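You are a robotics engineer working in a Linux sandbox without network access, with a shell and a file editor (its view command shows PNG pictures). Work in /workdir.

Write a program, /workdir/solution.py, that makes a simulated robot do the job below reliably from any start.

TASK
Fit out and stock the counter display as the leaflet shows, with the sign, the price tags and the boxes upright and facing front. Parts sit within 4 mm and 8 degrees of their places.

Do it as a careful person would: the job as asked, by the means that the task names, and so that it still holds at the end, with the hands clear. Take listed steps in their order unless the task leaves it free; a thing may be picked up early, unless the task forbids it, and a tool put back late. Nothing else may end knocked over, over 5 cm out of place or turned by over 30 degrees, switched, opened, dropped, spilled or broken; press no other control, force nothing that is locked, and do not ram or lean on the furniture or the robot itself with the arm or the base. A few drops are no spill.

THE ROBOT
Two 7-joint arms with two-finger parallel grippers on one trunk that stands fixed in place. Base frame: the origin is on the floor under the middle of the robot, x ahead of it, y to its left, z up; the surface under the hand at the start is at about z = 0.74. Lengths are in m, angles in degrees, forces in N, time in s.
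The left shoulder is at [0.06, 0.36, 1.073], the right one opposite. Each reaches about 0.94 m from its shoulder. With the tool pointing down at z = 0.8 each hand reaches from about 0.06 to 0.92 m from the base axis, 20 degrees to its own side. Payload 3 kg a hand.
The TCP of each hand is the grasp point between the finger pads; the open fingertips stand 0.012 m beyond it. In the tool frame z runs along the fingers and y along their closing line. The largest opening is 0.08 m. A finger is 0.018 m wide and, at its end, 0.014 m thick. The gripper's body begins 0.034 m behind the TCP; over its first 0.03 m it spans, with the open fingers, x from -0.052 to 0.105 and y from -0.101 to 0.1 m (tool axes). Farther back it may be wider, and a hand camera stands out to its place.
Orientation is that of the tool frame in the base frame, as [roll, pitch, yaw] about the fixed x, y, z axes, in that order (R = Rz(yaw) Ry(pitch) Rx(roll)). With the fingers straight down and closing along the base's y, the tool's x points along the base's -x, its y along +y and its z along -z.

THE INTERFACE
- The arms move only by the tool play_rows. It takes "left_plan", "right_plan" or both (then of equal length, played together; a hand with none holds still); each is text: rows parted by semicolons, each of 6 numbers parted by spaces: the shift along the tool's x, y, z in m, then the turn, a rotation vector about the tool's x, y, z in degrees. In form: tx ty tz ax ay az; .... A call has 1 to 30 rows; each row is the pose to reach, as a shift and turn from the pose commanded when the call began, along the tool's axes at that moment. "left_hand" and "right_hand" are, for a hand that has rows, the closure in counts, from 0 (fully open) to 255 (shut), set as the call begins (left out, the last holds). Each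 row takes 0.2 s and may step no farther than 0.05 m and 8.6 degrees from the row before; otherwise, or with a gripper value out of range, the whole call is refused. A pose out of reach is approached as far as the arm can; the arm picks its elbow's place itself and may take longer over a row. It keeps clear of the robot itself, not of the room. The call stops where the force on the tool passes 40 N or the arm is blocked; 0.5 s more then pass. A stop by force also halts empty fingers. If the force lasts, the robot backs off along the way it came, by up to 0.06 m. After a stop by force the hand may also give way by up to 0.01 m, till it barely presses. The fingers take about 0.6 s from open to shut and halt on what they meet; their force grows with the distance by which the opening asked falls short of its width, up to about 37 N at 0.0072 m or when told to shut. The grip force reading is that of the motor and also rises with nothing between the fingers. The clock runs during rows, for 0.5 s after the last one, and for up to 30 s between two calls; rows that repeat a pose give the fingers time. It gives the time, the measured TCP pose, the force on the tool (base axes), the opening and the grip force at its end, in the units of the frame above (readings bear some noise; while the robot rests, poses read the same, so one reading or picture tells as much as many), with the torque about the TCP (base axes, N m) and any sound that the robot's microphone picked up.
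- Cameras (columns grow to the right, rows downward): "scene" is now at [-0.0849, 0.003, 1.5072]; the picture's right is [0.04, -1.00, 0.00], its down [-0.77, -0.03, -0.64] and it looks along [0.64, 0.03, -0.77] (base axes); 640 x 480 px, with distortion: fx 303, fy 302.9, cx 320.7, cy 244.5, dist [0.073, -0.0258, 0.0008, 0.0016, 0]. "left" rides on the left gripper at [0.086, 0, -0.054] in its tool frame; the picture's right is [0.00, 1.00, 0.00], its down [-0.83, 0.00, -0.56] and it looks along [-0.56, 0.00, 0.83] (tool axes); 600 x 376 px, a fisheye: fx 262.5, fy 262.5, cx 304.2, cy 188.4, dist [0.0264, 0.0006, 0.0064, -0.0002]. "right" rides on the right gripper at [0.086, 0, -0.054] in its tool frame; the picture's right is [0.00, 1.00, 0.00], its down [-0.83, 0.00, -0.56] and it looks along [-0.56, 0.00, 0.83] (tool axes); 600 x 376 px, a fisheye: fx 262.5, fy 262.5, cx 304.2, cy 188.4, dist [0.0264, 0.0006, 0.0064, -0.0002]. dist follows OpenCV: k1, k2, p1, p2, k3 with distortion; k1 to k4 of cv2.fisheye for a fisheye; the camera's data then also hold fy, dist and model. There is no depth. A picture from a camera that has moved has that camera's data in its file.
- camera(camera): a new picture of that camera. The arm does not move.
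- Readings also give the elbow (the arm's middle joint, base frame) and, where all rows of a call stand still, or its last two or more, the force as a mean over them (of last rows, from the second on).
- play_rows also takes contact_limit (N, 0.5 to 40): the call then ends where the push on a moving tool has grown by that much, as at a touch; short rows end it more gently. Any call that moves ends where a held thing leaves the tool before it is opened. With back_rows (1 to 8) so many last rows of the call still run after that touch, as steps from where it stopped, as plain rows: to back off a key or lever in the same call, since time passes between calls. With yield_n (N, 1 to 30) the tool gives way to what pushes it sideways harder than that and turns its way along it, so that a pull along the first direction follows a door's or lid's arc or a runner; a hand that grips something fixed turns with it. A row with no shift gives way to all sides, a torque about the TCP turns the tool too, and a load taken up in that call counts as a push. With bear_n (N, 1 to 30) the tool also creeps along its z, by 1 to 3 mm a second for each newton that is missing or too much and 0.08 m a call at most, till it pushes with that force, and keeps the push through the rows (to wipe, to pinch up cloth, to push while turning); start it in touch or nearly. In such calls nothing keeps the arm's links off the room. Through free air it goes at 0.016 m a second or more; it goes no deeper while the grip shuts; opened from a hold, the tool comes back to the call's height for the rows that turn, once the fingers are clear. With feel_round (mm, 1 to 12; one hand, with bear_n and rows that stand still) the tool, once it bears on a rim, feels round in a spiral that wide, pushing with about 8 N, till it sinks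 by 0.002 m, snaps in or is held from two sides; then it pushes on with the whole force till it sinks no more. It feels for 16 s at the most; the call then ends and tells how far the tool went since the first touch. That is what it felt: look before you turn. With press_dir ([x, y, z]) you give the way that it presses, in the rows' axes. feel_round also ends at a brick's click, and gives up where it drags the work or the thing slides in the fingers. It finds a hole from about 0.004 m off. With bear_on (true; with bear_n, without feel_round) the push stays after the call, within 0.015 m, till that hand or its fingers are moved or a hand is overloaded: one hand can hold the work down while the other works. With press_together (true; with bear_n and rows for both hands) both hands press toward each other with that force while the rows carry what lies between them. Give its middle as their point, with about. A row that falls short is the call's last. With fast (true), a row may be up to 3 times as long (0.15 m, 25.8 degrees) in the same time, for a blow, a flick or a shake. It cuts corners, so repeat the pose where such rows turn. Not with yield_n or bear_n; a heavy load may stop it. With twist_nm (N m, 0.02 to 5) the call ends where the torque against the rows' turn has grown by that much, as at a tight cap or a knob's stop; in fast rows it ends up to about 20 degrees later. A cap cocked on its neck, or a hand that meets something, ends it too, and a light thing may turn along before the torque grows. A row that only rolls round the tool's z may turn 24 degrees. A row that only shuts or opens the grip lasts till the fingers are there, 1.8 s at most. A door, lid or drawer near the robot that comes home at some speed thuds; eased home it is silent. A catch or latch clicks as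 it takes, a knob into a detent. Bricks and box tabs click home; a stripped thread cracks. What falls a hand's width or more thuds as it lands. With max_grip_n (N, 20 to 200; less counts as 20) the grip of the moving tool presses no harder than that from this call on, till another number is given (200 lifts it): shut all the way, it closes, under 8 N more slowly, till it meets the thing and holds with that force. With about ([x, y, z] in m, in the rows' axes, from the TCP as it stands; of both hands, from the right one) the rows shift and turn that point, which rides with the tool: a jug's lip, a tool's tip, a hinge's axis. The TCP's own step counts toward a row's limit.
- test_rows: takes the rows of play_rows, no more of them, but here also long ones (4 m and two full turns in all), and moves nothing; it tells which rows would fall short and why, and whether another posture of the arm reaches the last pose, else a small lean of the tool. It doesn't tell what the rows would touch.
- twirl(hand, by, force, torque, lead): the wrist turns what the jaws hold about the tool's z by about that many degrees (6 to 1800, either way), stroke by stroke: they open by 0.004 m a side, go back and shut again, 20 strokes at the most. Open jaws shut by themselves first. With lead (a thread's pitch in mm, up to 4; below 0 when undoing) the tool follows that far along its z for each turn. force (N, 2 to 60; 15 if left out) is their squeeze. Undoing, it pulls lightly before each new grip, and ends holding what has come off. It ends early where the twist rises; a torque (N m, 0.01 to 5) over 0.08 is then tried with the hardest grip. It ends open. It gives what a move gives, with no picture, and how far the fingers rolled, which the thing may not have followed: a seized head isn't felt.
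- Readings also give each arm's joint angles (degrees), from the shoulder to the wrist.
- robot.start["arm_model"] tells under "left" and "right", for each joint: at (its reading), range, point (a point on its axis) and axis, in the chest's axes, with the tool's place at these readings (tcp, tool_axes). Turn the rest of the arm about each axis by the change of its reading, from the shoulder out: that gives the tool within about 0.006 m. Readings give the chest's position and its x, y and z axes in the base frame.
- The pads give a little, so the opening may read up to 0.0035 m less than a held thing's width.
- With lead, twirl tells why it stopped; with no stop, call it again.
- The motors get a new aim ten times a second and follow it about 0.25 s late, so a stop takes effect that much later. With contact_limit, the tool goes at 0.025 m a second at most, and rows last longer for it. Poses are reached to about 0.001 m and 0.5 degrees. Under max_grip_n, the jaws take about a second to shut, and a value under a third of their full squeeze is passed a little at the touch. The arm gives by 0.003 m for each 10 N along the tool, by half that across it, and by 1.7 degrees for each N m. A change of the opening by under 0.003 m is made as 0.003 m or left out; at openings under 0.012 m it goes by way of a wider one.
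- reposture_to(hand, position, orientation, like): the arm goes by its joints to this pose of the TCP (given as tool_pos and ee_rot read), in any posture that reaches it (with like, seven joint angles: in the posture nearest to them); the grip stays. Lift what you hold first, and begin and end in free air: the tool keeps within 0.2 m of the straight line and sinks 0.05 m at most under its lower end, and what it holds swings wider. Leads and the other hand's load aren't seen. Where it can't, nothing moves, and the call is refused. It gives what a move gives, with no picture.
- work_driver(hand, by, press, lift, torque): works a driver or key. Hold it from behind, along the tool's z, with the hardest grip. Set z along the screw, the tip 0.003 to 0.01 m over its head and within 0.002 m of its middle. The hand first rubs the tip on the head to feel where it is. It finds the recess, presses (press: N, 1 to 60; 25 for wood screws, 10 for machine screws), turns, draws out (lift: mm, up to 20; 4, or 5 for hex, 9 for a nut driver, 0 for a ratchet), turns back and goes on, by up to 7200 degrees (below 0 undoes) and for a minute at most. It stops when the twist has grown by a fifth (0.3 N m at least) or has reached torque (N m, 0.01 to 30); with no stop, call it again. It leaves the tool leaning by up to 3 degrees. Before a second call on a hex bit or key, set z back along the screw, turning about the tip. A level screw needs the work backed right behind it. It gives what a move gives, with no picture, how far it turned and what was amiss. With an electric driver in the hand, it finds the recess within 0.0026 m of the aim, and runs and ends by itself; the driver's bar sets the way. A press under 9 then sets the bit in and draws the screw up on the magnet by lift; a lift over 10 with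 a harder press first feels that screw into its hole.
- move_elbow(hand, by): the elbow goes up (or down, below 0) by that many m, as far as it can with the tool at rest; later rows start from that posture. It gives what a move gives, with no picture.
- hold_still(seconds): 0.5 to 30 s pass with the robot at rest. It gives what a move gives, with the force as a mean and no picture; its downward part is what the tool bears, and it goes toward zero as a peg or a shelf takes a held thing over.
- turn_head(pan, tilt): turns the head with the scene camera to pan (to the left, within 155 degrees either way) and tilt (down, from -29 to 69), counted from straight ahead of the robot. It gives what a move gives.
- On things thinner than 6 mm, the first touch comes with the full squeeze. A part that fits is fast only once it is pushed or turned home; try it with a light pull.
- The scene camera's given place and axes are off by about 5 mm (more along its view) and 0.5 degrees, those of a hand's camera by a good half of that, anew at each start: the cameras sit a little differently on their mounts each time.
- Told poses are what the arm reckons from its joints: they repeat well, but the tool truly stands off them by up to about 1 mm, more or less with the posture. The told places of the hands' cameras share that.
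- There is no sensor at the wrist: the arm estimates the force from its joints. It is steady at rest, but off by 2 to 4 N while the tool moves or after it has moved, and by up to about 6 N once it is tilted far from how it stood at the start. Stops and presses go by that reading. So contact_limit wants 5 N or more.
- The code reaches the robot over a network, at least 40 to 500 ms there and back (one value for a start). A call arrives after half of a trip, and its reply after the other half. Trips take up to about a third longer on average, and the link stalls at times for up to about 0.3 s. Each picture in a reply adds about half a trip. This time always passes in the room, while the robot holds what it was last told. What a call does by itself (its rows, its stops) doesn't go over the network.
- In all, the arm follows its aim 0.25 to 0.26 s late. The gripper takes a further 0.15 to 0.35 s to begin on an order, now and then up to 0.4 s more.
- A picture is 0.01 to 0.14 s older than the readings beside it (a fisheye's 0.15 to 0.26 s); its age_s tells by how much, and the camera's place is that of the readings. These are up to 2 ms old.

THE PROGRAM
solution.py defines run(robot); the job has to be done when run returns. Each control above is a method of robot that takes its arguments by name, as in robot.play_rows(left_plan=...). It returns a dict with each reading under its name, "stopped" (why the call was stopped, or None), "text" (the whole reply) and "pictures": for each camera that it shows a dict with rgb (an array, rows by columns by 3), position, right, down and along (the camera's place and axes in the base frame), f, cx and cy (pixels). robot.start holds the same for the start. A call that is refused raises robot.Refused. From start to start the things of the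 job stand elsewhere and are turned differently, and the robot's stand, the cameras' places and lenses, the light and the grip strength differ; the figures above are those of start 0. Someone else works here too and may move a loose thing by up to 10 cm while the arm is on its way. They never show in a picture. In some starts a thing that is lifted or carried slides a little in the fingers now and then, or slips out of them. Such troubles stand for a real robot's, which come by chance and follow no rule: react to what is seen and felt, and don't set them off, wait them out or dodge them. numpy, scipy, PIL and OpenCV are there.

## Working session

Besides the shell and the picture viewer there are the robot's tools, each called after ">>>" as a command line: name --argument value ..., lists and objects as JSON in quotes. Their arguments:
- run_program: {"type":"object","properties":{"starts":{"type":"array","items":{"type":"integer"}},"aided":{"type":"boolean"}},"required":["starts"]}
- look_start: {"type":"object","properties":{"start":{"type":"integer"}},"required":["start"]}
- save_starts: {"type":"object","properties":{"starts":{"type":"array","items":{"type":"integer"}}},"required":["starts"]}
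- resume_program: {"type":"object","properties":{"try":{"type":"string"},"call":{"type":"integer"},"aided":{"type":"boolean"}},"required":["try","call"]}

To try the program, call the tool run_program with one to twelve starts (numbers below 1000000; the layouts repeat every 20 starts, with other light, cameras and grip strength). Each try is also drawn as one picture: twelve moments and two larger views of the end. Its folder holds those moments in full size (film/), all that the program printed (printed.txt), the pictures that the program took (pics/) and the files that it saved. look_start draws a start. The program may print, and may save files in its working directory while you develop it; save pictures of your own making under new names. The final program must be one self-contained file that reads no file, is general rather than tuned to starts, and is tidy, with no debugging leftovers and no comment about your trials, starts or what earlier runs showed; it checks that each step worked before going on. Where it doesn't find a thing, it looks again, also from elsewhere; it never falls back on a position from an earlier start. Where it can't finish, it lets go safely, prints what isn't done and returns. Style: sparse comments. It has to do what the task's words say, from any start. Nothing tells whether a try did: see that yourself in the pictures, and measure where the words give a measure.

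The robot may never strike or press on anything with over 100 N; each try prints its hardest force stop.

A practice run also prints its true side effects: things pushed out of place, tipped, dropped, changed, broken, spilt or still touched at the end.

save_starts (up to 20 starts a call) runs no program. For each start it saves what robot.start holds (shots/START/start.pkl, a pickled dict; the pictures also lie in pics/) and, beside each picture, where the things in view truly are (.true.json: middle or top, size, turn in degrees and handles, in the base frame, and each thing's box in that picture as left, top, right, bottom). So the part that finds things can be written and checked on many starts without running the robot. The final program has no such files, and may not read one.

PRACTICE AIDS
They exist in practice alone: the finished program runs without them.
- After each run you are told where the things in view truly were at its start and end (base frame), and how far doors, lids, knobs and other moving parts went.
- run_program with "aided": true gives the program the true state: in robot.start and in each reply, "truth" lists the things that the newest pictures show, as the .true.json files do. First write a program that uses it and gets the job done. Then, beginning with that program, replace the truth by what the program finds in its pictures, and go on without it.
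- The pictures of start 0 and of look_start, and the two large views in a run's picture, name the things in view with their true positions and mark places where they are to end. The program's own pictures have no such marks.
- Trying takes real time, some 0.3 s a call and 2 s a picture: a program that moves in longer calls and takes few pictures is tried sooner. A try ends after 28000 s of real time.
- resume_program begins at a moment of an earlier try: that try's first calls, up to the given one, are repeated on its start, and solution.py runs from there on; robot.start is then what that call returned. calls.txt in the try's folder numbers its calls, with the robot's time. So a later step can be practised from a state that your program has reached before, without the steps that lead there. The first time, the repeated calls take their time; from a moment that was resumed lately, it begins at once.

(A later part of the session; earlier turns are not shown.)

```bash
cd /workdir && cat src/p4_body.py src/p5_room.py
```

```text
# ---------------------------------------------------------------- moving and looking

class Setback(Exception):
    """A step went wrong; another attempt may still succeed."""


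def twist(T):
    """The tool's turn about the vertical, in degrees from DOWN."""
    M = T @ DOWN
    return np.arctan2(M[1, 0] - M[0, 1], M[0, 0] + M[1, 1]) / DEG


def paced(path, stride, swing=7 * DEG):
    """Poses along a path, a stride or a swing apart at most, easing in and out."""
    steps = [offset(A, B) for A, B in zip(path, path[1:])]
    effort = np.cumsum([0] + [max(norm(d[:3]) / stride, norm(d[3:]) / swing) + 1e-9 for d in steps])
    if effort[-1] > 3 and stride > 0.01:
        shares = np.r_[0.3, 0.7, np.ones(int(np.ceil(effort[-1])) - 2), 0.7, 0.3]
    else:
        shares = np.ones(int(np.ceil(effort[-1])))
    marks = np.interp(np.cumsum(shares) / shares.sum() * effort[-1], effort, np.arange(len(path)))
    return [path[k] @ nudge(steps[k] * (m - k)) for m, k in zip(marks, np.minimum(marks.astype(int), len(steps) - 1))]


class Body:
    """The robot's controls in terms of poses."""

    def __init__(self, robot):
        self.robot, self.reading = robot, robot.start
        self.arms = {hand: Arm(robot.start, hand) for hand in HANDS}
        self.mounts = {hand: np.eye(4) for hand in HANDS}
        self.biases = {hand: np.zeros(3) for hand in HANDS}
        self.whites = {}
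        self.lenses = {hand: View(robot.start['pictures'][hand], hand=hand, opening=OPEN) for hand in HANDS}

    def call(self, control, **arguments):
        try:
            self.reading = {**self.reading, **getattr(self.robot, control)(**arguments)}
        except self.robot.Refused as refusal:
            raise Setback(f'{control} was refused ({refusal})')
        return self.reading

    def tool(self, hand):
        """The tool's pose, in agreement with the told place of its camera."""
        R = Rotation.from_euler('xyz', self.reading[hand + '_ee_rot'], degrees=True).as_matrix()
        return frame(self.reading[hand + '_tool_pos'] + self.biases[hand], R)

    def opening(self, hand):
        return self.reading[hand + '_opening']

    def look(self, camera):
        picture = self.call('camera', camera=camera)['pictures'][camera]
        if camera == 'scene':
            return View(picture)
        view = View(picture, self.mounts[camera], self.whites.get(camera), camera, self.opening(camera))
        self.biases[camera] += 0.4 * (view.tool - self.tool(camera))[:3, 3].clip(-1.5 * MM, 1.5 * MM)
        return view

    def play(self, hand, poses, opening=None, rest=2, **options):
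        """Goes through the poses and rests; tells why the move was stopped, or None."""
        poses = list(poses) + [poses[-1]] * rest
        if opening is not None:
            options[hand + '_hand'] = int(round(255 * np.clip(1 - opening / OPEN, 0, 1)))
        for chunk in np.array_split(poses, int(np.ceil(len(poses) / 22))):
            rows = [offset(self.tool(hand), T) / [1, 1, 1, DEG, DEG, DEG] for T in chunk]
            options[hand + '_plan'] = '; '.join(' '.join(f'{x:.5f}' for x in row) for row in rows)
            if self.call('play_rows', **options)['stopped']:
                return self.reading['stopped']
            if differ(self.tool(hand), chunk[-1], 15, 5):
                return f'the {hand} arm fell short'
        return None

    def follow(self, hand, path, stride):
        stopped = self.play(hand, paced(path, stride))
        if stopped:
            raise Setback(stopped)

    def line(self, hand, *poses, stride=0.01):
        self.follow(hand, [self.tool(hand), *poses], stride)

    def settle(self, hand, pose):
        for _ in range(3):
            if not differ(self.tool(hand), pose, 0.35, 0.2):
                break
            self.line(hand, pose)

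    def feel(self, hand, pose, limit, stride=2.5 * MM):
        """Creeps toward pose until a touch; tells how far short it stopped."""
        self.play(hand, paced([self.tool(hand), pose], stride), rest=1, contact_limit=limit)
        return norm(self.tool(hand)[:3, 3] - pose[:3, 3])

    def grip(self, hand, opening):
        self.play(hand, [self.tool(hand)], opening, rest=5)

    def reaches(self, hand, pose):
        return self.arms[hand].strain(pose[None])[0] < RULED_OUT

    def route(self, hand, goal, obstacles, load):
        """A path to goal by way of the joints, no higher than the obstacles ask."""
        arm, start, best = self.arms[hand], self.tool(hand), None
        for height in (0, 0.9, 0.95, 1.0, 1.05, 1.1, 1.15, 1.2):
            ups = [raised(T, max(height - T[2, 3], 0)) for T in (start, goal)]
            stops = arm.solve(np.array([start, blend(start, ups[0], 0.5), *ups, blend(goal, ups[1], 0.5), goal]))[0]
            q = np.concatenate([np.linspace(a, b, int(abs(b - a).max() / (2 * DEG)) + 2) for a, b in zip(stops, stops[1:])])
            path = arm.forward(q)[0]
            gap = clearance(path, hand_solids(self.opening(hand)), obstacles)
            if load:
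                gap = np.minimum(gap, clearance(path @ load.pose, [load._replace(pose=np.eye(4))], obstacles))
            gone = np.cumsum(np.r_[0, norm(np.diff(path[:, :3, 3], axis=0), axis=1)])
            wanted = np.minimum(np.minimum(gap[0] + 0.15 * gone, gap[-1] + 0.15 * (gone[-1] - gone)), 0.025)
            lack = (wanted - gap).max()
            if best is None or lack < best[0] - 1 * MM:
                best = lack, [start, *path[1:-1], goal], gap.min() - min(gap[0], gap[-1], 0)
            if lack < 2 * MM:
                break
        if best[2] < -1 * MM:
            raise Setback('there is no free way')
        return best[1]

    def travel(self, hand, goal, obstacles, load=None):
        """Moves through free air, holding load (a solid in the tool's frame) if there is one."""
        self.follow(hand, self.route(hand, goal, obstacles, load), 0.042)

    def untwist(self, hand):
        """Brings a drifted elbow back up; call it in free air."""
        if abs(self.reading[hand + '_joint angles'][2]) > 25:
            like = self.arms[hand].solve(self.tool(hand)[None])[0][0] / DEG
            with suppress(Setback):
                self.call('reposture_to', hand=hand, position=list(self.reading[hand + '_tool_pos']),
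                          orientation=list(self.reading[hand + '_ee_rot']), like=like.tolist())

    def vantages(self, hand, centre, points, distance, yaw, asides, obstacles, shun):
        """Tool poses from which the camera sees the points, preferably not from the eye shun, as (cost, pose)."""
        poses, costs = [], []
        for dyaw, tilt, slant, aside, far in product([0, 180] + both([25, 50, 90, 135]), (0, 15, -15, -30),
                                                     (23, 35), asides, (1, 1.3)):
            T = turn('z', yaw + dyaw) @ turn('y', tilt) @ DOWN
            ray = unit(np.array([-np.sin(slant * DEG), aside, np.cos(slant * DEG)]))
            poses.append(shift(*centre) @ T @ shift(*(-far * distance * ray - CAMERA[:3, 3])))
            costs.append(abs(dyaw) / 60 + abs(tilt) / 20 + (slant - 23) / 20 + 3 * (far - 1) + 0.5 * asides.index(aside))
        poses = np.array(poses)
        costs = costs + self.arms[hand].strain(poses) + tightness(clearance(poses, hand_solids(OPEN), obstacles), 50, 20)
        if shun is not None:
            costs += 6 * ramp(norm((poses @ CAMERA)[:, :3, 3] - shun, axis=1), 0.12, 0.04)
        lens, found = self.lenses[hand], []
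        for k in np.argsort(costs)[:40]:
            if costs[k] < min([RULED_OUT] + [cost for cost, _ in found]):
                lens.pose = poses[k] @ CAMERA
                found.append((costs[k] + 10 * (1 - lens.shows(points, obstacles).mean()), poses[k]))
        return found


# ---------------------------------------------------------------- what is where

PARK = {'left': shift(0.32, 0.62, 1.15) @ DOWN, 'right': shift(0.32, -0.62, 1.15) @ DOWN}
FURNITURE = [block(0, 2000, -1500, 1500, 700, 748), block(1040, 2000, -1500, 1500, 700, 2000)]
RASTER = grid((400, 680), (0, 250, -250, 500, -500), [TABLE / MM + 30])
GROUPS = ((RED,), (GREEN,), (SILVER,), (BOX,), (SIGN, DIVIDER, *TAGS.values()))


def rim_points(thing):
    a, b, c = np.array(thing.kind.half) / MM
    return apply(thing.pose, grid(np.linspace(-a, a, 5), both([b + 1]), [12 if thing.kind.form == 'roll' else c + 1]))


def overlap(a, b):
    return clearance(a.pose[None], [Solid(np.eye(4), np.array(a.kind.half) * [0.9, 0.6, 0.6])], [b.solid])[0] < 0


class Room:
    """What is known of the things on the table, and the ways to find out more."""

    def __init__(self, body, kit):
        self.body, self.kit = body, kit
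        self.display, self.fixtures, self.things = None, list(FURNITURE), []

    def obstacles(self, but=None):
        display = [] if self.display is None else placed(self.display, DISPLAY)
        return self.fixtures + display + [t.solid for t in self.things if t is not but]

    def blockers(self, thing):
        return self.obstacles(thing) + (holder(thing) if thing.kind.form == 'plate' else [])

    def missing(self, kind):
        return self.kit.count(kind) - sum(t.kind == kind for t in self.things)

    def on_display(self, pose):
        return (abs(apply(inv(self.display), pose[:3, 3]))[:2] < BASE[0].half[:2]).all()

    def park(self, hand):
        if differ(self.body.tool(hand), PARK[hand], 20, 10):
            self.body.travel(hand, PARK[hand], self.obstacles())
            self.body.untwist(hand)

    def go(self, hand, pose):
        self.park(other(hand))
        self.body.travel(hand, pose, self.obstacles())

    def overviews(self):
        """Pictures of the table from the head, with the hands out of the way."""
        for pan in (0, 25, -25):
            for hand in HANDS:
                self.park(hand)
            self.body.call('turn_head', pan=pan, tilt=50)
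            yield self.body.look('scene')

    def look_at(self, centre, points, distance, hands=HANDS, yaw=0, asides=(0,), shun=None):
        body = self.body
        choices = [(cost + 2 * norm(centre - body.arms[hand].points[0]), hand, pose) for hand in hands
                   for cost, pose in body.vantages(hand, centre, points, distance, yaw, asides, self.obstacles(), shun)]
        if not choices:
            raise Setback('there is no place to look from')
        _, hand, pose = min(choices, key=lambda c: c[0])
        self.go(hand, pose)
        body.untwist(hand)
        if body.opening(hand) < OPEN - 4 * MM:
            body.grip(hand, OPEN)
        return body.look(hand)

    def look_closely(self, thing, hands, yaw, shun=None):
        """A picture of one thing from above and, unless it is a roll, a little from its front."""
        front = np.sign((turn('z', yaw) @ DOWN)[:3, 1] @ thing.pose[:3, 1]) or 1
        asides = {'plate': (0.4, -0.4), 'box': (0.5, -0.5), 'roll': (0, 0.3, -0.3)}[thing.kind.form]
        top = raised(thing.pose, thing.kind.half[2] * 0.7)[:3, 3]
        distance = 0.155 + 0.7 * thing.kind.half[0]
        return self.look_at(top, rim_points(thing), distance, hands, yaw, [a * front for a in asides], shun)

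    def survey(self):
        scene = next(self.overviews())
        for _, pose in spot_leaflet(scene)[:1]:
            self.fixtures += placed(pose, [LEAFLET._replace(half=LEAFLET.half + 0.015)])
        for kind in (SIGN, DIVIDER, BOX, SILVER, RED, GREEN):
            self.things += self.glimpse(scene, kind)[:self.missing(kind)]
        self.find_display(scene)
        for kinds in GROUPS:
            rough = [t for t in self.things if t.kind in kinds]
            if rough:
                centre = np.median([t.pose[:3, 3] for t in rough], 0) - np.array([0.03, 0, 0.02]) * (SIGN in kinds)
                points = np.concatenate([rim_points(t) for t in rough])
                view = self.look_at(centre, np.r_[[centre], points[norm(points - centre, axis=1) < 0.3]], 0.33)
                self.things = [t for t in self.things if t not in rough]
                for kind in kinds:
                    self.detect(view, kind, centre, 0.28)
        dev('survey', self)  #DEV
        for kinds in GROUPS[::-1]:
            clues = [t.pose[:3, 3] for t in self.things if t.kind in kinds]
            for kind in kinds:
                while self.missing(kind) and self.search(kind, clues and [np.mean(clues, 0)]):
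                    pass

    def find_display(self, *scenes):
        """Measures the display, and with it the hand cameras; what stands on it moves along with it."""
        riders = [] if self.display is None else [(t, inv(self.display) @ t.pose) for t in self.things if self.on_display(t.pose)]
        points = grid((-220, -110, 0, 110, 220), (-150, 0, 150), [120])

        def assume(pose):
            self.display = pose
            for thing, seat in riders:
                thing.pose = pose @ seat

        for scene in chain(scenes, self.overviews()):
            for _, rough in spot_display(scene)[:2]:
                assume(rough)
                views = [self.look_at(apply(rough, (0, 0, 0.05)), apply(rough, points), 0.31, [hand], side * yaw)
                         for hand, side in zip(HANDS, (1, -1)) for yaw in (20, -45, -110)]
                for _, pose in spot_display(views[1], rough)[:1]:
                    assume(pose)
                fit, mounts = calibrate(views, self.display, [t.solid for t in self.things])
                dev('calibrated', self, fit)  #DEV
                if fit.support > 0.5:
                    assume(fit.pose)
                    self.body.mounts = mounts
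                    self.body.whites = {h: np.median([v.white for v in views if v.hand == h], 0) for h in HANDS}
                    return
        raise Setback('the display was not found')

    def glimpse(self, scene, kind):
        """Rough places of things of this kind that aren't known yet."""
        found = [Thing(kind, pose) for _, pose in spot(scene, kind, (0.55, 0, footing(kind)), 0.8, 4 * MM)]
        return [t for t in found if not any(known.kind == kind and overlap(t, known) for known in self.things)]

    def detect(self, view, kind, centre, extent):
        """Adds the missing things of this kind that the picture shows; tells whether there were any."""
        found, before = [], len(self.things)
        for score, pose in spot(view, kind, (*centre[:2], footing(kind)), extent, 2 * MM):
            thing = Thing(kind, pose)
            fit = fit_thing([view], thing, self.blockers(thing), spread(10, 10, 0.3, 0, 0, 5))
            in_sight = view.shows(rim_points(thing), self.obstacles()).mean() > 0.45
            if in_sight and fit.support > max(0.55, 0.22 / score) and fit.count > 15:
                away = fit.pose[0, 1 if kind.form == 'plate' else 0] > 0
                found.append((score * fit.support, Thing(kind, fit.pose @ turn('z', 0 if away else 180))))
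        for _, thing in sorted(found, key=lambda f: -f[0]):
            if self.missing(kind) and not any(overlap(thing, known) for known in self.things):
                self.things.append(thing)
        return len(self.things) > before

    def scan(self, kind, centre, yaw):
        with suppress(Setback):
            view = self.look_at(centre, centre + grid((-100, 0, 100), (-100, 0, 100), [40]), 0.3, yaw=yaw)
            dev('note', self, 'scan', kind.name, str(centre.round(2)))  #DEV
            return self.detect(view, kind, centre, 0.28)
        return False

    def search(self, kind, clues=()):
        """Looks from one place after another for a missing thing; tells whether it turned up."""
        glimpses = (t.pose[:3, 3] for scene in self.overviews() for t in self.glimpse(scene, kind)[:2])
        spots = chain(product(clues, (60, -60, 0)), ((centre, 0) for centre in chain(glimpses, RASTER)))
        return any(self.scan(kind, centre, yaw) for centre, yaw in spots)

    def recover(self, thing, last_seen):
        self.things.remove(thing)
        self.search(thing.kind, [np.r_[last_seen[:2, 3], footing(thing.kind)]])

    def confirm(self, thing, hands, yaw):
        """Corrects a thing's pose by a close look, or by two where one leaves doubt; tells whether it is there."""
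        views, blockers = [self.look_closely(thing, hands, yaw)], self.blockers(thing)
        least = 0.42 if thing.kind.form == 'roll' else 0.55
        fit = fit_thing(views, thing, blockers, spread(4, 4, 0.5, 0, 0.5, 3))
        dev('measure', self, views[0], thing, fit)  #DEV
        if fit.support < least + 0.15 or fit.ends < 0.5 or differ(thing.pose, fit.pose, 2.8, 3):
            views.append(self.look_closely(thing, HANDS, yaw, views[0].eye))
            flat = Thing(thing.kind, raised(level(thing.pose), -abs(thing.pose[2, 0]) * thing.kind.half[0]))
            fit = refit(views, flat, blockers, spread(6, 6, 0.5, 0, 0.3, 4))
            if fit.support < 0.8:
                tips = [tipped(thing.kind, end, degrees) for end in (-1, 1) for degrees in (4, 8, 13, 19)]
                raked = refit(views, flat, blockers, spread(6, 6, 3, 2, 3, 4), tips)
                if raked.support > fit.support + 0.12 and raked.pose[2, 3] > flat.pose[2, 3] - 1.5 * MM:
                    fit = raked
            dev('again', self, views[1], thing, fit)  #DEV
        if fit.support < least or fit.ends < 0.4:
            self.recover(thing, thing.pose)
            return False
        thing.pose = fit.pose
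        if thing.kind.form != 'roll' and thing.kind != DIVIDER:
            if any(faces_backward(view, thing, blockers) for view in views):
                dev('note', self, 'BACKWARD')  #DEV
                thing.pose = thing.pose @ turn('z', 180)
        return True
```

```bash
cd /workdir && cat src/p2_vision.py
```

```text
# ---------------------------------------------------------------- pictures

def ramp(x, zero, one):
    return np.clip((x - zero) / (one - zero), 0, 1)


def white_point(rgb):
    """The colour of the bright grey surfaces in a picture."""
    px = rgb[::3, ::3].reshape(-1, 3).astype(float)
    px = px[(px.max(1) > 60) & (px.max(1) < 245)]
    tint = np.ones(3)
    for limit in (0.35, 0.2, 0.12):
        q = px / tint
        grey = px[1 - q.min(1) / q.max(1) < limit]
        if len(grey) < 50:
            return np.full(3, 170.0)
        grey = grey[grey.sum(1) >= np.median(grey.sum(1))]
        tint = np.median(grey / grey.mean(1, keepdims=True), 0)
    return tint * np.percentile(grey.mean(1), 70)


# Hue from and to in degrees, and the saturations at which the colour begins and is sure.
HUES = {'red': (-15, 20, 0.25, 0.42), 'orange': (27, 41.5, 0.72, 0.85), 'yellow': (41, 60, 0.3, 0.45),
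        'green': (72, 165, 0.22, 0.38), 'blue': (200, 245, 0.25, 0.42), 'wood': (22, 40, 0.18, 0.32)}


class View:
    """A picture with its camera."""

    def __init__(self, picture, mount=np.eye(4), white=None, hand=None, opening=None):
        self.hand, self.opening = hand, opening
        u, _, v = np.linalg.svd(np.array([picture['right'], picture['down'], picture['along']], float).T)
        self.told = frame(picture['position'], u @ v)
        self.pose, self.tool = self.told @ mount, self.told @ inv(CAMERA)
        self.focal = np.array([picture['f'], picture.get('fy', picture['f'])])
        self.centre = np.array([picture['cx'], picture['cy']])
        self.dist = np.array(picture['dist'], float)
        self.fisheye = picture['model'] == 'fisheye'
        self.white = white_point(picture['rgb']) if white is None else white
        self.rgb = cv2.GaussianBlur((picture['rgb'] / self.white).astype(np.float32), (0, 0), 0.6)
        self.hsv = cv2.cvtColor(self.rgb, cv2.COLOR_RGB2HSV)
        self.colours = {}
        self.usable = np.zeros(self.rgb.shape[:2], np.uint8)
        self.usable[3:-3, 3:-3] = 1
        if self.fisheye:
            rows, cols = np.indices(self.usable.shape)
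            self.usable[np.hypot(cols - self.centre[0], rows - self.centre[1]) > 1.06 * self.focal[0]] = 0
        self.in_frame = self.usable.copy()
        if hand:
            self.cover(placed(self.tool, fingers(opening) + PALM))

    @property
    def eye(self):
        return self.pose[:3, 3]

    def project(self, P):
        q = (P - self.eye) @ self.pose[:3, :3]
        k = self.dist
        if self.fisheye:
            r = np.hypot(q[..., 0], q[..., 1]) + 1e-12
            t = np.arctan2(r, q[..., 2])
            xy = q[..., :2] * (t * np.polyval([*k[::-1], 1], np.minimum(t * t, 2.5)) / r)[..., None]
        else:
            x, y = np.moveaxis(q[..., :2] / np.maximum(q[..., 2:], 1e-3), -1, 0)
            r2 = np.minimum(x * x + y * y, 2.5)
            grow = np.polyval([k[4], k[1], k[0], 1], r2)
            xy = np.stack([x * grow + 2 * k[2] * x * y + k[3] * (r2 + 2 * x * x),
                           y * grow + 2 * k[3] * x * y + k[2] * (r2 + 2 * y * y)], -1)
        return xy * self.focal + self.centre

    def cover(self, solids, margin=2.5 * MM):
        """Marks the pixels that these solids fill as unusable."""
        corners = np.array(list(product((-1, 0, 1), repeat=3)))
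        for s in solids:
            size = s.half + margin
            pieces = int(size.max() / 0.008) + 1
            along = np.eye(3)[size.argmax()] * size / pieces
            for k in range(1 - pieces, pieces, 2):
                uv = self.project(apply(s.pose, corners * (size - along * (pieces - 1)) + k * along))
                cv2.fillConvexPoly(self.usable, cv2.convexHull(uv.clip(-2000, 2000).round().astype(np.int32)), 0)

    def sample(self, image, uv):
        return map_coordinates(image, [uv[..., 1], uv[..., 0]], order=1)

    def shows(self, P, solids=(), mask=None):
        mask = np.float32(self.usable if mask is None else mask)
        return (self.sample(mask, self.project(P)) > 0.99) & ~hidden(P, self.eye, solids)

    def colour(self, name):
        """How surely each pixel has this colour, from 0 to 1."""
        if name not in self.colours:
            self.colours[name] = self.classify(name)
        return self.colours[name]

    def classify(self, name):
        hue, sat, value = np.moveaxis(self.hsv, -1, 0)
        if name == 'dark':
            return ramp(value / (cv2.morphologyEx(value, cv2.MORPH_CLOSE, np.ones((21, 21))) + 0.02), 0.75, 0.5)
        if name == 'print':
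            return ramp(cv2.blur(abs(value - cv2.blur(value, (3, 3))), (5, 5)), 0.006, 0.016)
        if name in ('white', 'silver'):
            return np.maximum(ramp(sat, 0.27, 0.15) * ramp(value, 0.25, 0.4), self.colour('blue'))
        first, last, faint, strong = HUES[name]
        hue = (hue + 60) % 360 - 60
        found = ramp(hue, first - 2, first + 2) * ramp(hue, last + 2, last - 2) * ramp(sat, faint, strong)
        if name == 'wood':
            found = found * ramp(sat, 0.88, 0.78)
        return found * ramp(value, 0.08, 0.16)


def hidden(P, eye, solids):
    """Which of the points lie behind one of the solids."""
    out = np.zeros(len(P), bool)
    for s in solids:
        back = inv(s.pose)
        p, half = apply(back, P), s.half - 0.4 * MM
        d = apply(back, eye) - p + 1e-12
        a, b = (-half - p) / d, (half - p) / d
        enter, leave = np.minimum(a, b).max(1).clip(0, 1), np.maximum(a, b).min(1).clip(0, 1)
        hit = enter < leave
        if s.round:
            t = np.clip(-(p * d)[:, 1:].sum(1) / (d * d)[:, 1:].sum(1), enter, leave)
            hit &= norm((p + t[:, None] * d)[:, 1:], axis=1) < half[1]
        out |= hit
    return out


# ---------------------------------------------------------------- fitting models to edges

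def outline(solid, eye, creases=()):
    """Points on a solid's outline and on its creases along these axes, with their tangents and outward normals."""
    e, half, axes = apply(inv(solid.pose), eye), solid.half, np.eye(3)
    step = max(norm(np.maximum(abs(e) - half, 0)) / 70, 0.7 * MM)
    parts = []

    def line(middle, axis, normal):
        n = max(int(2 * half[axis] / step), 2)
        along = np.linspace(-1, 1, n) * max(half[axis] - 0.6 * step, 0.2 * half[axis])
        parts.append([middle + np.outer(along, axes[axis]), np.tile(axes[axis], (n, 1)), np.tile(normal, (n, 1))])

    def radial(angle):
        return np.stack([0 * angle, np.cos(angle), np.sin(angle)], -1)

    if solid.round:
        facing, span = np.arctan2(e[2], e[1]), np.arccos(min(half[1] / norm(e[1:]), 1))
        out = radial(np.arange(-np.pi, np.pi, step / half[1]))
        for s in (-1, 1):
            line(half[1] * radial(facing + s * span), 0, radial(facing + s * span))
            rim = s * (half[0] - BEVEL) * axes[0] + (half[1] - BEVEL) * out
            outward, endward = ((e - rim) * out).sum(1), s * (e - rim)[:, 0]
            normal = unit(abs(endward)[:, None] * out + abs(outward)[:, None] * s * axes[0])
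            parts.append([x[outward * endward < 0] for x in (rim + BEVEL * normal, np.cross(axes[0], out), normal)])
    else:
        for a, sb, sc in product(range(3), (-1, 1), (-1, 1)):
            b, c = (a + 1) % 3, (a + 2) % 3
            faces = int(sb * e[b] > half[b]) + int(sc * e[c] > half[c])
            normal = sb * axes[b] + sc * axes[c]
            if faces == 1 or (faces == 2 and a in creases):
                line(normal * half, a, normal)
    if not parts:
        return np.zeros((3, 0, 3))
    P, tangent, normal = (np.concatenate(x) for x in zip(*parts))
    return apply(solid.pose, P), tangent @ solid.pose[:3, :3].T, normal @ solid.pose[:3, :3].T


# Model points; the pixels they move outward per metre; the pixels to the edge found; its weight.
Edges = namedtuple('Edges', 'P slope miss weight')


def find_edges(view, solids, blockers, reach, style, creases=(), mask=None):
    """Seeks the solids' outline within reach pixels. The style is 'dark', 'light' or the solids' colour."""
    P, tangent, normal = (np.concatenate(x) for x in zip(*[outline(s, view.eye, creases) for s in solids]))
    # A white plate's top may merge with what lies behind it, but never with the duller faces under it.
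    lit = (style == 'white') & (normal[:, 2] > 0.5) & (P[:, 2] < view.eye[2] - 0.05)
    normal[lit, 2] = 0
    uv = view.project(P)
    jac = np.stack([(view.project(P + 1e-5 * a) - uv) / 1e-5 for a in np.eye(3)], -1)
    along = np.einsum('nij,nj->ni', jac, tangent)
    across = unit(along)[:, ::-1] * [1, -1]
    slope = np.einsum('ni,nij->nj', across, jac)
    side = np.where((slope * normal).sum(1, keepdims=True) < 0, -1, 1)
    keep = view.shows(P, blockers, mask) & (norm(along, axis=1) > 0.3 * norm(slope, axis=1))
    P, uv, lit, across, slope = P[keep], uv[keep], lit[keep], (across * side)[keep], (slope * side)[keep]
    if not len(P):
        return Edges(P, slope, np.zeros(0), np.zeros(0))

    s = np.arange(-reach - 1.5, reach + 1.51, 0.25)
    probes = uv[:, None] + s[:, None] * across[:, None]
    r, g, b = (gaussian_filter1d(view.sample(view.rgb[..., c], probes), 2, order=1) * 4 for c in range(3))
    light, trust = (r + g + b) / 3, np.ones(r.shape)
    if style in ('dark', 'light'):
        strength = light if style == 'dark' else abs(light)
    else:
        strength = np.sqrt((r - g) ** 2 + ((r + g) / 2 - b) ** 2 + (0.6 * light) ** 2)
        trust = ramp(gaussian_filter1d(view.sample(view.colour(style), probes), 5, order=1) * 4, 0.08, 0.02)
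        trust[lit] *= light[lit] < 0
    left, mid, right = strength[:, 4:-6], strength[:, 5:-5], strength[:, 6:-4]
    peaks = np.where((mid >= left) & (mid > right), mid * trust[:, 5:-5], 0)
    best = np.arange(len(P)), (peaks * np.exp(-0.5 * (s[5:-5] / reach) ** 2)).argmax(1)
    bend = np.minimum(left[best] - 2 * mid[best] + right[best], -1e-9)
    miss = s[5:-5][best[1]] + 0.25 * np.clip(0.5 * (left[best] - right[best]) / bend, -1, 1)
    return Edges(P, slope, miss, ramp(peaks[best], 0.015, 0.06))


def leverage(edges, T):
    """How the edge points move in the picture with a small shift and turn of frame T."""
    return np.c_[edges.slope @ T[:3, :3], np.cross(edges.P - T[:3, 3], edges.slope) @ T[:3, :3]]


def robust_step(J, miss, weight, sigma, drift, scale):
    """A Gauss-Newton step that heeds the prior, from which the values have drifted so far."""
    step = np.zeros(len(sigma))
    for width in (3 * scale, 1.5 * scale, scale, scale):
        w = weight / (1 + ((miss - J @ step) / width) ** 2) ** 2 / 1.5 ** 2
        H = J.T @ (J * w[:, None]) + np.diag(sigma ** -2.0)
        step = np.linalg.solve(H, J.T @ (w * miss) - drift / sigma ** 2)
    return step


def spread(x, y, z, roll, pitch, yaw):
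    return np.maximum([x * MM, y * MM, z * MM, roll * DEG, pitch * DEG, yaw * DEG], 1e-6)


# The pose; the share of the visible outline that met an edge; how many points did; that share at the ends.
Fit = namedtuple('Fit', 'pose support count ends')


def fit_pose(edges_at, start, sigma, reaches):
    pose, sigma, fringe = start, np.r_[sigma, 0.4], 0.0
    for reach in reaches:
        edges = edges_at(pose, reach)
        J = np.c_[leverage(edges, pose), np.ones(len(edges.P))]
        drift = np.r_[offset(start, pose), 0]
        step = robust_step(J, edges.miss, edges.weight, sigma, drift, reach / 2.5)
        pose, fringe = pose @ nudge(step), step[6]
    met = (abs(edges.miss - J @ step) < 1.0) & (edges.weight > 0.3)
    ends = abs(unit(edges.slope) @ pose[:3, 0]) > 0.4
    return Fit(pose, met.sum() / max(len(met), 1), met.sum(), (met[ends].sum() + 1) / (ends.sum() + 1))


def join(edge_sets):
    return Edges(*(np.concatenate(x) for x in zip(*edge_sets)))


def fit_thing(views, thing, blockers, sigma, reaches=(5, 4, 3, 2, 2)):
    creases = {BOX: (0, 1, 2), TAGS['white']: (0,)}.get(thing.kind, ())

    def edges_at(pose, reach):
        solid = thing.solid._replace(pose=pose)
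        return join([find_edges(v, [solid], blockers, reach, thing.kind.colour, creases) for v in views])
    return fit_pose(edges_at, thing.pose, sigma, reaches)


def refit(views, thing, blockers, sigma, starts=(shift(-6 * MM), shift(6 * MM))):
    """The best of the fits from the thing's pose and from the other starts, which are given in its frame."""
    fits = [fit_thing(views, Thing(thing.kind, thing.pose @ T), blockers, sigma) for T in (np.eye(4), *starts)]
    return max(fits, key=lambda fit: fit.support + 0.01 * (fit is fits[0]))


def display_edges(view, pose, blockers, reach):
    blockers = placed(pose, DISPLAY) + blockers
    return join([find_edges(view, placed(pose, HOLDERS + BASE), blockers, reach, 'dark'),
                 find_edges(view, placed(pose, TIERS + WALLS), blockers, reach, 'light')])


def fit_display(view, pose, blockers, focus):
    """The display's pose in this picture, judged mostly by its edges near the point focus."""
    def edges_at(T, reach):
        edges = display_edges(view, T, blockers, reach)
        return edges._replace(weight=edges.weight * (1 + 5 * ramp(norm(edges.P - focus, axis=1), 0.09, 0.04)))
    return fit_pose(edges_at, pose, spread(1.5, 1.5, 0.4, 0, 0, 0.2), (5, 3, 2, 1.5))


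def calibrate(views, pose, blockers):
    """Fits the display's pose and the hand cameras' mounts to the display's and the finger pads' edges."""
    sigma = np.r_[spread(30, 30, 0.2, 0, 0, 5), np.tile(spread(2.5, 2.5, 4, 0.3, 0.3, 0.3), 2),
                  np.full(3 * len(views), 0.5 * MM), 0.4]
    x = np.zeros(len(sigma))
    for reach in (10, 7, 5, 3, 2, 1.5, 1.5):
        rows, found = [], []
        for n, view in enumerate(views):
            m, own = 6 + 6 * HANDS.index(view.hand), 18 + 3 * n
            view.pose = frame(x[own:own + 3]) @ view.told @ nudge(x[m:m + 6])
            seen = display_edges(view, pose @ nudge(x), blockers, reach)
            tips = placed(frame(x[own:own + 3]) @ view.tool, pads(view.opening))
            tips = find_edges(view, tips, [], 1.5 * reach, 'dark', mask=view.in_frame)
            edges, k = join([seen, tips._replace(weight=tips.weight * (reach < 6))]), len(seen.P)
            J = np.zeros((len(edges.P), len(x)))
            J[:, m:m + 6], J[:, -1] = -leverage(edges, view.pose), 1
            J[:k, :6], J[:k, own:own + 3] = leverage(seen, pose @ nudge(x)), -seen.slope
            rows.append(J)
            found.append(edges)
        J, edges = np.concatenate(rows), join(found)
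        step = robust_step(J, edges.miss, edges.weight, sigma, x, reach / 2.5)
        x[:-1] += step[:-1]
    met = (abs(edges.miss - J @ step) < 1.0) & (edges.weight > 0.3)
    mounts = {hand: nudge(x[6 + 6 * i:]) for i, hand in enumerate(HANDS)}
    return Fit(pose @ nudge(x), met.mean(), met.sum(), 1), mounts


# ---------------------------------------------------------------- prints and held things

def detail(image, blur):
    return cv2.GaussianBlur(image, (0, 0), blur) - cv2.GaussianBlur(image, (0, 0), 2.5 * blur)


def faces_backward(view, thing, blockers):
    """Whether the picture shows that the thing's printed front is on its +y side."""
    a, b, c = np.array(thing.kind.half) / MM
    eye, along = apply(inv(thing.pose), view.eye), np.linspace(-0.7, 0.7, 40) * a
    heights = (0.55, 0.85) if thing.kind == BOX else (-0.2, 0.65)
    face = apply(thing.pose, grid(along, [np.sign(eye[1]) * b], np.linspace(*heights, 20) * c))
    if abs(eye[1]) - b * MM < (0.25 if thing.kind == BOX else 0.15) * norm(eye) or view.shows(face, blockers).mean() < 0.9:
        return False

    def colours(P):
        return [view.sample(view.rgb[..., k], view.project(P)).reshape(40, -1) + 0.03 for k in range(3)]

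    red, green, blue = colours(face)
    if thing.kind == BOX:
        top = colours(apply(thing.pose, grid(along, np.linspace(-0.8, 0.8, 9) * b, [c])))
        printed = ramp(np.median(green / red) / np.median(top[1] / top[0]), 1.02, 1.15)
    else:
        printed = ramp(abs(detail(np.log(red + green + (3 if thing.kind == SIGN else 1) * blue), 0.8)).mean(), 0.013, 0.022)
    return printed == (eye[1] > 0)


def fit_held_plate(view, kind, grip, sigma):
    """Fits a plate that is seen edge-on between the fingers; its sides tell only its sideways place."""
    hand, side = placed(view.tool, fingers(view.opening) + PALM), view.tool[:3, 1]

    def edges_at(T, reach):
        edges = find_edges(view, [Thing(kind, T @ inv(grip)).solid], hand, reach, kind.colour, mask=view.in_frame)
        across = abs(unit(edges.slope) @ side) > 0.7
        slope = np.where(across[:, None], np.outer(edges.slope @ side, side), edges.slope)
        return edges._replace(slope=slope, weight=edges.weight * np.where(across, 0.3, 1))
    return inv(fit_pose(edges_at, view.tool, sigma, (14, 9, 5, 3, 2)).pose @ inv(grip)) @ view.tool


def slide(before, after, kind, grip):
    """How a held box or roll has moved in the tool's frame between two pictures, and how well its print matched."""
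    a, b, c = np.array(kind.half) / MM
    ends = grid((-a, a), *[np.arange(-0.8 * b, 0.8 * b, 1.2)] * 2)
    top = grid(np.arange(3 - a, a - 3, 1.2), np.arange(-0.65 * b, 0.65 * b, 1.2), [c])
    if kind.form == 'roll':
        top[:, 2] = np.sqrt(top[:, 2] ** 2 - top[:, 1] ** 2)
    held = Thing(kind, inv(grip) @ turn('x', np.arctan2(grip[1, 2], -grip[2, 2]) / DEG))
    P = apply(held.pose, np.r_[ends[norm(ends[:, 1:], axis=1) < 0.8 * b * MM], top])
    P = P[before.shows(apply(before.tool, P), placed(before.tool, [held.solid])) & (P[:, 0] > -0.015)]

    def print_at(view, blur, Q):
        red, green, blue = np.moveaxis(view.rgb.clip(0.03, 1.1), -1, 0)
        layers = np.log(red + green + blue), 3 * (red - green) / (red + green + blue)
        uv = view.project(apply(view.tool, Q))
        return np.concatenate([view.sample(np.tanh(4 * detail(layer, blur)), uv) for layer in layers], -1)

    best = np.array([0, 4, 0])
    for blur, count, size in ((6, 2500, 1), (4, 1000, 0.6), (3, 400, 0.25), (1.5, 300, 0.1), (1.5, 200, 0.03)):
        interest = abs(print_at(before, blur, P)).reshape(2, -1).sum(0) + 0.05
        Q = P[RANDOM.choice(len(P), 400, p=interest / interest.sum())]
        X = np.r_[[best, 0 * best], best + RANDOM.normal(size=(count, 3)) * size * [5, 7, 5]]
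        moves = np.array([nudge([x * MM, 0, z * MM, 0, pitch * DEG, 0]) for x, z, pitch in X])
        match = unit(print_at(after, blur, Q @ moves[:, :3, :3].transpose(0, 2, 1) + moves[:, None, :3, 3]))
        match = match @ unit(print_at(before, blur, Q))
        k = (match - 0.01 * norm(X, axis=1)).argmax()
        best = X[k]
    return moves[k], match[k]


# ---------------------------------------------------------------- searching by colour

def sweep(view, probes, centre, extent, cell, yaws):
    """Scores level poses about centre by probes of (image, points that should be lit in it); best first."""
    n = int(extent / cell)
    pad = int(max(norm(points[:, :2], axis=1).max() for _, points in probes) / cell) + 1
    ticks = np.arange(-n - pad, n + pad + 1) * cell
    x, y = np.meshgrid(centre[0] + ticks, centre[1] + ticks, indexing='ij')
    score, pixels = np.ones((len(yaws), 2 * n + 1, 2 * n + 1), np.float32), {}
    for image, points in probes:
        image, layers = np.float32(np.where(view.usable, image, 0.3)), {}
        for z in set(points[:, 2]):
            if z not in pixels:
                pixels[z] = view.project(np.dstack([x, y, np.full(x.shape, centre[2] + z)])).astype(np.float32)
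            layers[z] = cv2.remap(image, pixels[z], None, cv2.INTER_LINEAR, borderValue=0.3)
        for plane, yaw in zip(score, yaws):
            cells = np.round(apply(turn('z', yaw), points)[:, :2] / cell).astype(int) + pad
            total = np.zeros_like(plane)
            for (i, j), z in zip(cells, points[:, 2]):
                total += layers[z][i:i + 2 * n + 1, j:j + 2 * n + 1]
            plane *= total / len(points)
    score = np.array([cv2.GaussianBlur(plane, (0, 0), 0.7) for plane in score])
    best, which, found = score.max(0), score.argmax(0), []
    x, y = x[pad:-pad, pad:-pad], y[pad:-pad, pad:-pad]
    length = norm(probes[0][1][:, :2], axis=1).max()
    while len(found) < 8 and best.max() > 0.15:
        p = np.unravel_index(best.argmax(), best.shape)
        pose = shift(x[p], y[p], centre[2]) @ turn('z', yaws[which[p]])
        found.append((best[p], pose))
        local = abs(np.dstack([x - x[p], y - y[p]]) @ pose[:2, :2])
        best[(local[..., 0] < 1.7 * length) & (local[..., 1] < 0.035)] = 0
    return found


def grid(xs, ys, zs):
    return np.array(list(product(xs, ys, zs)), float) * MM


def both(values):
    return [s * v for v in values for s in (-1, 1)]


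def spot_display(view, near=None):
    """Likely poses of the display, from its dark holders on light tiers."""
    dark = view.colour('dark')
    bars = [apply(s.pose, np.outer(np.linspace(-0.8, 0.8, 7), s.half * (s.half == s.half.max())) + s.half * [0, 0, 0.6])
            for s in HOLDERS]
    floors = [grid(both([25, 70, 120, 170, 205]), [y - 45, y - 25, y + 25, y + 45], [z]) for y, z in (LOWER, UPPER)]
    probes = [(dark, np.concatenate(bars).round(4)), (view.colour('white') * (1 - dark), np.concatenate(floors))]
    if near is None:
        return sweep(view, probes, (0.65, 0, TABLE), 0.45, 4 * MM, np.arange(0, 360, 3))
    return sweep(view, probes, near[:3, 3], 0.05, 2 * MM, heading(near) + np.arange(-6, 6.1, 1))


def colour_probes(view, kind, gap):
    """What a thing of this kind should look like, gap mm inside and outside its outline."""
    a, b, c = np.array(kind.half) / MM
    own, along = view.colour(kind.colour), np.linspace(gap - a, a - gap, 9)
    if kind.form == 'plate':
        face = grid(along, [0], [c - 1.5 * gap, c / 2, 0])
        around = np.r_[grid(both([a + gap]), [0], [0, c / 2, c - gap]), grid(along[1::2], [0], [c + 3 * gap])]
        if kind in (SIGN, DIVIDER):
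            return [(own, face), (1 - own, around)]
        wood = np.maximum(view.colour('wood'), view.colour('orange'))
        rim = np.r_[grid(along, [0], [c]), grid(both([a - 1.5]), [0], [0, c / 2])]
        board = grid(along[::2], both([16]), [-c])
        return [(cv2.dilate(own, np.ones((2, 2))), rim), (1 - wood, face), (wood, around[:6]), (np.maximum(wood, 0.4), np.r_[around[6:], board])]
    if kind.form == 'box':
        around = np.r_[grid(along[::2], both([b + 12]), [c]), grid(both([a + 2 * gap]), [-12, 0, 12], [c])]
        return [(own, grid(along, [gap - b, 0, b - gap], [c])), (1 - 0.7 * own, around)]
    inside = grid(both([15, 45, 75, a - gap] if kind == SILVER else [60, 75, a - gap]), [gap + 2 - b, 0, b - gap - 2], [8])
    around = np.r_[grid(along[::2], both([b + gap + 3]), [0]), grid(both([a + 2 * gap]), [-10, 0, 10], [18])]
    if kind == SILVER:
        return [(own, inside), (0.6 + 0.4 * view.colour('print'), inside), (np.maximum(view.colour('wood'), 0.7 - 0.7 * own), around)]
    return [(own, inside), (1 - own, around)]


def footing(kind):
    """Height of a thing's middle in the rack or on a tray."""
    return TABLE + kind.half[2] + (10 * MM if kind.form == 'plate' else 3.8 * MM)


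def spot(view, kind, centre, extent, cell):
    """Likely poses of things of this kind that stand at the height of centre, best first."""
    return sweep(view, colour_probes(view, kind, 1.5 * cell / MM), centre, extent, cell, np.arange(0, 180, 3))


def holder(thing):
    """The slotted holder round a standing plate's foot."""
    a, _, c = np.array(thing.kind.half) / MM
    return placed(thing.pose, [block(-a - 5, a + 5, -5.7, 5.7, -c - 1, (30 if thing.kind == SIGN else 15) - c)])


def spot_leaflet(view):
    """The leaflet on its stand: a leaning printed sheet, brighter than what lies behind it."""
    busy = view.colour('print')
    paper = ramp(cv2.dilate(view.hsv[..., 2], np.ones((3, 3))), 0.75, 0.95) * view.colour('white')
    sheet = grid(np.linspace(-190, 190, 9), [0], np.linspace(-120, 120, 7))
    rim, around = (np.r_[grid(np.linspace(-200, 200, 9), [0], [149 + k]), grid(both([210 + k]), [0], [0, 60, 120])]
                   for k in (-10, 22))
    probes = [(image, apply(LEAFLET.pose, P).round(3)) for image, P in ((busy, sheet), (paper, rim), (1 - busy, around))]
    return sweep(view, probes, (0.85, 0, TABLE), 0.8, 6 * MM, np.arange(-135, -44, 3))
```

```bash
cd /workdir && cat dev/hooks.py build.sh dev/anom.py tmp/edit.py; ls; ls tries 2>/dev/null | tail -30
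```

```text
# ================= dev hooks
import pickle, time, traceback
LOG = open('log.txt', 'w'); REC = []; STATE = {'n': 0, 'truth': None, 'pic': None, 'calls': 0}
NAMES = {'sign': 'header sign', 'divider': 'shelf divider', 'box': 'mini cling film box', 'silver roll': 'mini cling film roll', 'red roll': 'snack bag roll'}
def log(*a): LOG.write(' '.join(str(x) for x in a) + '\n'); LOG.flush()
def fmt(v, d=1): return '[' + ' '.join('%.*f' % (d, x) for x in v) + ']'
UN = np.array([MM] * 3 + [DEG] * 3)
def vs_truth(kind, pose):
    name = NAMES.get(kind.name, kind.name.replace(' tag', ' price tag'))
    c = [t for t in STATE['truth'] or [] if t['name'] == name]
    if not c: return ''
    t = min(c, key=lambda t: norm(np.array(t['centre']) - pose[:3, 3])); e = apply(inv(level(pose)), t['centre']) / MM
    if norm(e) > 130: return ''
    return 'true%s y%.0f t%s' % (fmt(e), (t['yaw'] - heading(pose) + 90) % 180 - 90, t['tilt'])
class Spy:
    def __init__(s, r): s.r = r; s.start = r.start; s.Refused = r.Refused; STATE['truth'] = r.start.get('truth')
    def __getattr__(s, name):
        f = getattr(s.r, name)
        def call(**kw):
            STATE['calls'] += 1
            try: r = f(**kw)
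            except s.r.Refused as e: log('REFUSED', name, e); raise
            if r.get('truth'): STATE['truth'] = r['truth']
            if name == 'camera':
                STATE['n'] += 1; p = dict(r['pictures'][kw['camera']]); ok, png = cv2.imencode('.png', p.pop('rgb')); p['png'] = png
                p['state'] = {k: v for k, v in {**(REC[-1][3] if REC else s.start), **r}.items() if k not in ('pictures', 'text', 'arm_model')}; p['camera'] = kw['camera']
                pickle.dump(p, open('p%03d.pkl' % STATE['n'], 'wb'))
            elif name != 'test_rows':
                h = kw.get('hand') or ('left' if 'left_plan' in kw else 'right')
                REC.append((STATE['calls'], name, {k: v for k, v in kw.items()}, {k: v for k, v in r.items() if k != 'pictures'}))
                if name not in ('play_rows', 'turn_head'): log('   #%d' % STATE['calls'], name, h, r.get(h + '_joint angles'))
                if r['stopped'] and 'contact_limit' not in kw: log('   #%d STOP' % STATE['calls'], r['stopped'][:250])
                extra = [l for l in r['text'].split('\n') if 'sound' in l.lower() or 'heard' in l.lower()]
                if extra: log('   #%d' % STATE['calls'], extra)
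            return r
        return call
EV = []
def dev(what, room, *a):
    b = room.body; n = STATE['n']; ev = dict(what=what, pic=n, call=STATE['calls'], mounts=dict(b.mounts), whites=dict(b.whites), display=room.display,
        things=[(t.kind.name, t.pose.copy()) for t in room.things], truth=STATE['truth'])
    for x in a:
        if isinstance(x, Thing): ev['kind'] = x.kind.name; ev['pose'] = x.pose.copy(); ev['index'] = room.things.index(x) if x in room.things else None
        elif isinstance(x, Fit): ev['fit'] = tuple(x)
        elif isinstance(x, np.ndarray) and x.shape == (4, 4): ev['grip'] = x.copy()
    if what == 'measure' and room.on_display(a[1].pose): what = ev['what'] = 'post'
    elif what == 'measure': what = ev['what'] = 'pre'
    EV.append(ev); pre = '  %s p%d #%d' % (what, n, STATE['calls'])
    if what == 'calibrated':
        t = [t for t in STATE['truth'] or [] if t['name'] == 'counter display']
        log(pre, '%.2f' % a[0].support, fmt(a[0].pose[:3, 3] / MM), '%.1f' % heading(a[0].pose), t and (t[0]['centre'], t[0]['yaw']))
    elif what == 'survey': log(pre, len(room.things), '; '.join(t.kind.name[:3] + vs_truth(t.kind, t.pose)[4:-3] for t in room.things))
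    elif what == 'grasp':
        g = a[1]; z = g.grip[:3, 2]; ev['grasp'] = tuple(g._replace(thing=room.things.index(g.thing))); ev['place'] = a[0].name
        log('%s: %s c%.1f s%.0f cam%+d ln%.0f rl%.0f rel%s t=%.0f' % (a[0].name, g.hand[0], g.cost, g.grip[0, 3] / MM, np.sign(g.grip[0, 0]), np.arcsin(z[0]) / DEG, np.arctan2(z[1], -z[2]) / DEG, fmt(offset(room.display @ a[0].pose, g.release)[1:3] / MM, 0), b.reading['t']))
    elif what in ('pre', 'post', 'again', 'near', 'shown'):
        v, t, f = a; log(pre, 'sup%.2f' % f.support, fmt(offset(t.pose, f.pose) / UN), 'e%.2f' % f.ends, vs_truth(t.kind, f.pose))
    elif what in ('gripped', 'watch'):
        v, t, g = a[:3]; h = v.hand; T = b.tool(h) @ inv(g)
        if what == 'gripped': STATE['g0'] = g.copy()
        log(pre, 'op%.1f' % (b.opening(h) / MM), 'F' + fmt(b.reading[h + '_ft_force']), vs_truth(t.kind, T), 'd' + fmt(offset(inv(STATE['g0']), inv(g)) / UN))
    elif what == 'slide': log(pre, 'm%.2f' % a[1], fmt((offset(np.eye(4), a[0]) / UN)[[0, 2, 4]]))
    elif what == 'sight': log(pre, 'sup%.2f/%d' % (a[0].support, a[0].count), fmt((offset(room.display, a[0].pose) / UN)[[0, 1, 2, 5]]))
    elif what == 'down': log(pre, 'short%.1f' % (a[2] / MM), 'F' + fmt(b.reading[a[0] + '_ft_force']), (b.reading['stopped'] or '')[:30], 'q' + fmt(b.reading[a[0] + '_joint angles'], 0))
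    elif what == 'note': log(pre, *[x for x in a if isinstance(x, (str, int, float))])
def final(spy):
    if not STATE['truth']: return
    spy.turn_head(pan=0, tilt=50); spy.camera(camera='scene'); TT = STATE['truth']; D = EV[-1]['display'].copy(); worst = []
    td = [t for t in TT if t['name'] == 'counter display']
    if td: D[:2, 3] = td[0]['centre'][:2]
    for p in leaflet_steps():
        name = NAMES.get(p.kind.name, p.kind.name.replace(' tag', ' price tag')); S = D @ p.pose; c = [t for t in TT if t['name'] == name]
        if p.kind == GREEN: continue
        e = min([apply(inv(S), t['centre']) / MM for t in c] or [np.full(3, 99.)], key=norm); worst.append((norm(e), p.name, fmt(e)))
    worst.sort(reverse=True); log('FINAL', sum(w[0] > 30 for w in worst), 'unseen;', '; '.join('%s %s' % w[1:] for w in [w for w in worst if w[0] < 30][:2]))
_run = run
def run(robot):
    t0 = time.time()
    try: spy = Spy(robot); _run(spy); final(spy)
    except Exception: log(traceback.format_exc()); print(traceback.format_exc()[-600:])
    pickle.dump((EV, REC), open('ev.pkl', 'wb')); log('real %.0f s cpu %.0f' % (time.time() - t0, time.process_time()))
#!/bin/sh
# build.sh dev|final
cd /workdir
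if [ "$1" = final ]; then cat src/p*.py | grep -v '#DEV' > solution.py; else cat src/p*.py dev/hooks.py > solution.py; fi
python3 -m py_compile solution.py && rm -rf __pycache__; wc -l solution.py
import sys,re,glob
import numpy as np
last=''
def vec(s): return np.array([float(x) for x in s.split()])
for run in sorted(sum([glob.glob('/workdir/runs/'+a) for a in sys.argv[1:]],[])):
    print('==',run.split('/')[-1]); head=cur=''
    for l in open(run+'/log.txt'):
        l=l.rstrip(); bad=False
        if not l.startswith(' '):
            if re.match(r'[a-z ,]+: [lr] c',l): head=cur=l; continue
            bad=True
        if 'reposture' in l or 'hold_still' in l or ' STOP ' in l and 'held thing' in l or 'SETBACK stopped' in l or l.startswith('real'): continue
        w=l.split()[0] if l.split() else ''
        m=re.search(r'true\[([^\]]*)\] y(\S+) t(\S+)',l)
        if m and w in('pre','post','gripped','watch'):
            e=vec(m.group(1))
            if norm:=np.linalg.norm(e):
                if 'roll' in cur: bad|= (abs(e[0])>4 or abs(e[1])>3 or abs(e[2])>3) and norm<25
                else: bad|=abs(e).max()>2.9 or abs(float(m.group(2)))>2 or (float(m.group(3))>2 and w!='watch')
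        if w in('pre','post'):
            m=re.search(r'sup(\S+) \[([^\]]*)\]',l); e=vec(m.group(2))
            bad|=float(m.group(1))<0.5 or abs(e[:3]).max()>(5 if w=='pre' else 4) or abs(e[3:]).max()>2.5
        if w in('shown',): bad=True
        if w=='again':
            m=re.search(r'sup(\S+) \[([^\]]*)\]',l); e=vec(m.group(2)); bad|=float(m.group(1))<0.55 or abs(e[:3]).max()>4.5 or abs(e[3:]).max()>2.5
        if w=='near':
            m=re.search(r'sup(\S+) \[([^\]]*)\] e(\S+)',l); e=vec(m.group(2)); bad|=float(m.group(1))<0.42 or float(m.group(3))<0.3 or np.linalg.norm(e[:3])>4
        if w=='slide':
            m=re.search(r' m(\S+) \[([^\]]*)\]',l); bad|=abs(vec(m.group(2))).max()>3 and float(m.group(1))>0.6
        if w=='watch': bad|=abs(vec(re.search(r' d\[([^\]]*)\]',l).group(1))).max()>3.5
        if w=='sight': bad|=float(re.search(r'sup([\d.]+)',l).group(1))<0.4
        if w=='down': bad|=float(re.search(r'short(\S+)',l).group(1))>4.5
        if w in('note',) or 'STOP' in l or 'REFUSED' in l or w.startswith('#'): bad=True
        if bad:
            if head: print(head); head=''
            l=l.replace('; the commanded pose is now the measured one','')
            if l[l.find('#'):]!=last[last.find('#'):]: print(l[:150])
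            last=l
def sub(f, a, b):
    s = open(f).read()
    assert s.count(a) == 1, (f, a, s.count(a))
    open(f, 'w').write(s.replace(a, b))
def between(f, a, b, new):
    s = open(f).read()
    i = s.index(a); j = s.index(b, i) if b else len(s)
    open(f, 'w').write(s[:i] + new + s[j:])
P1,P2,P3,P4,P5,P6=['/workdir/src/'+n for n in 'p1_model.py p2_vision.py p3_plan.py p4_body.py p5_room.py p6_job.py'.split()]
build.sh
data
dev
pics
runs
shots
solution.py
src
src_v12
src_v15
start0
tmp
```

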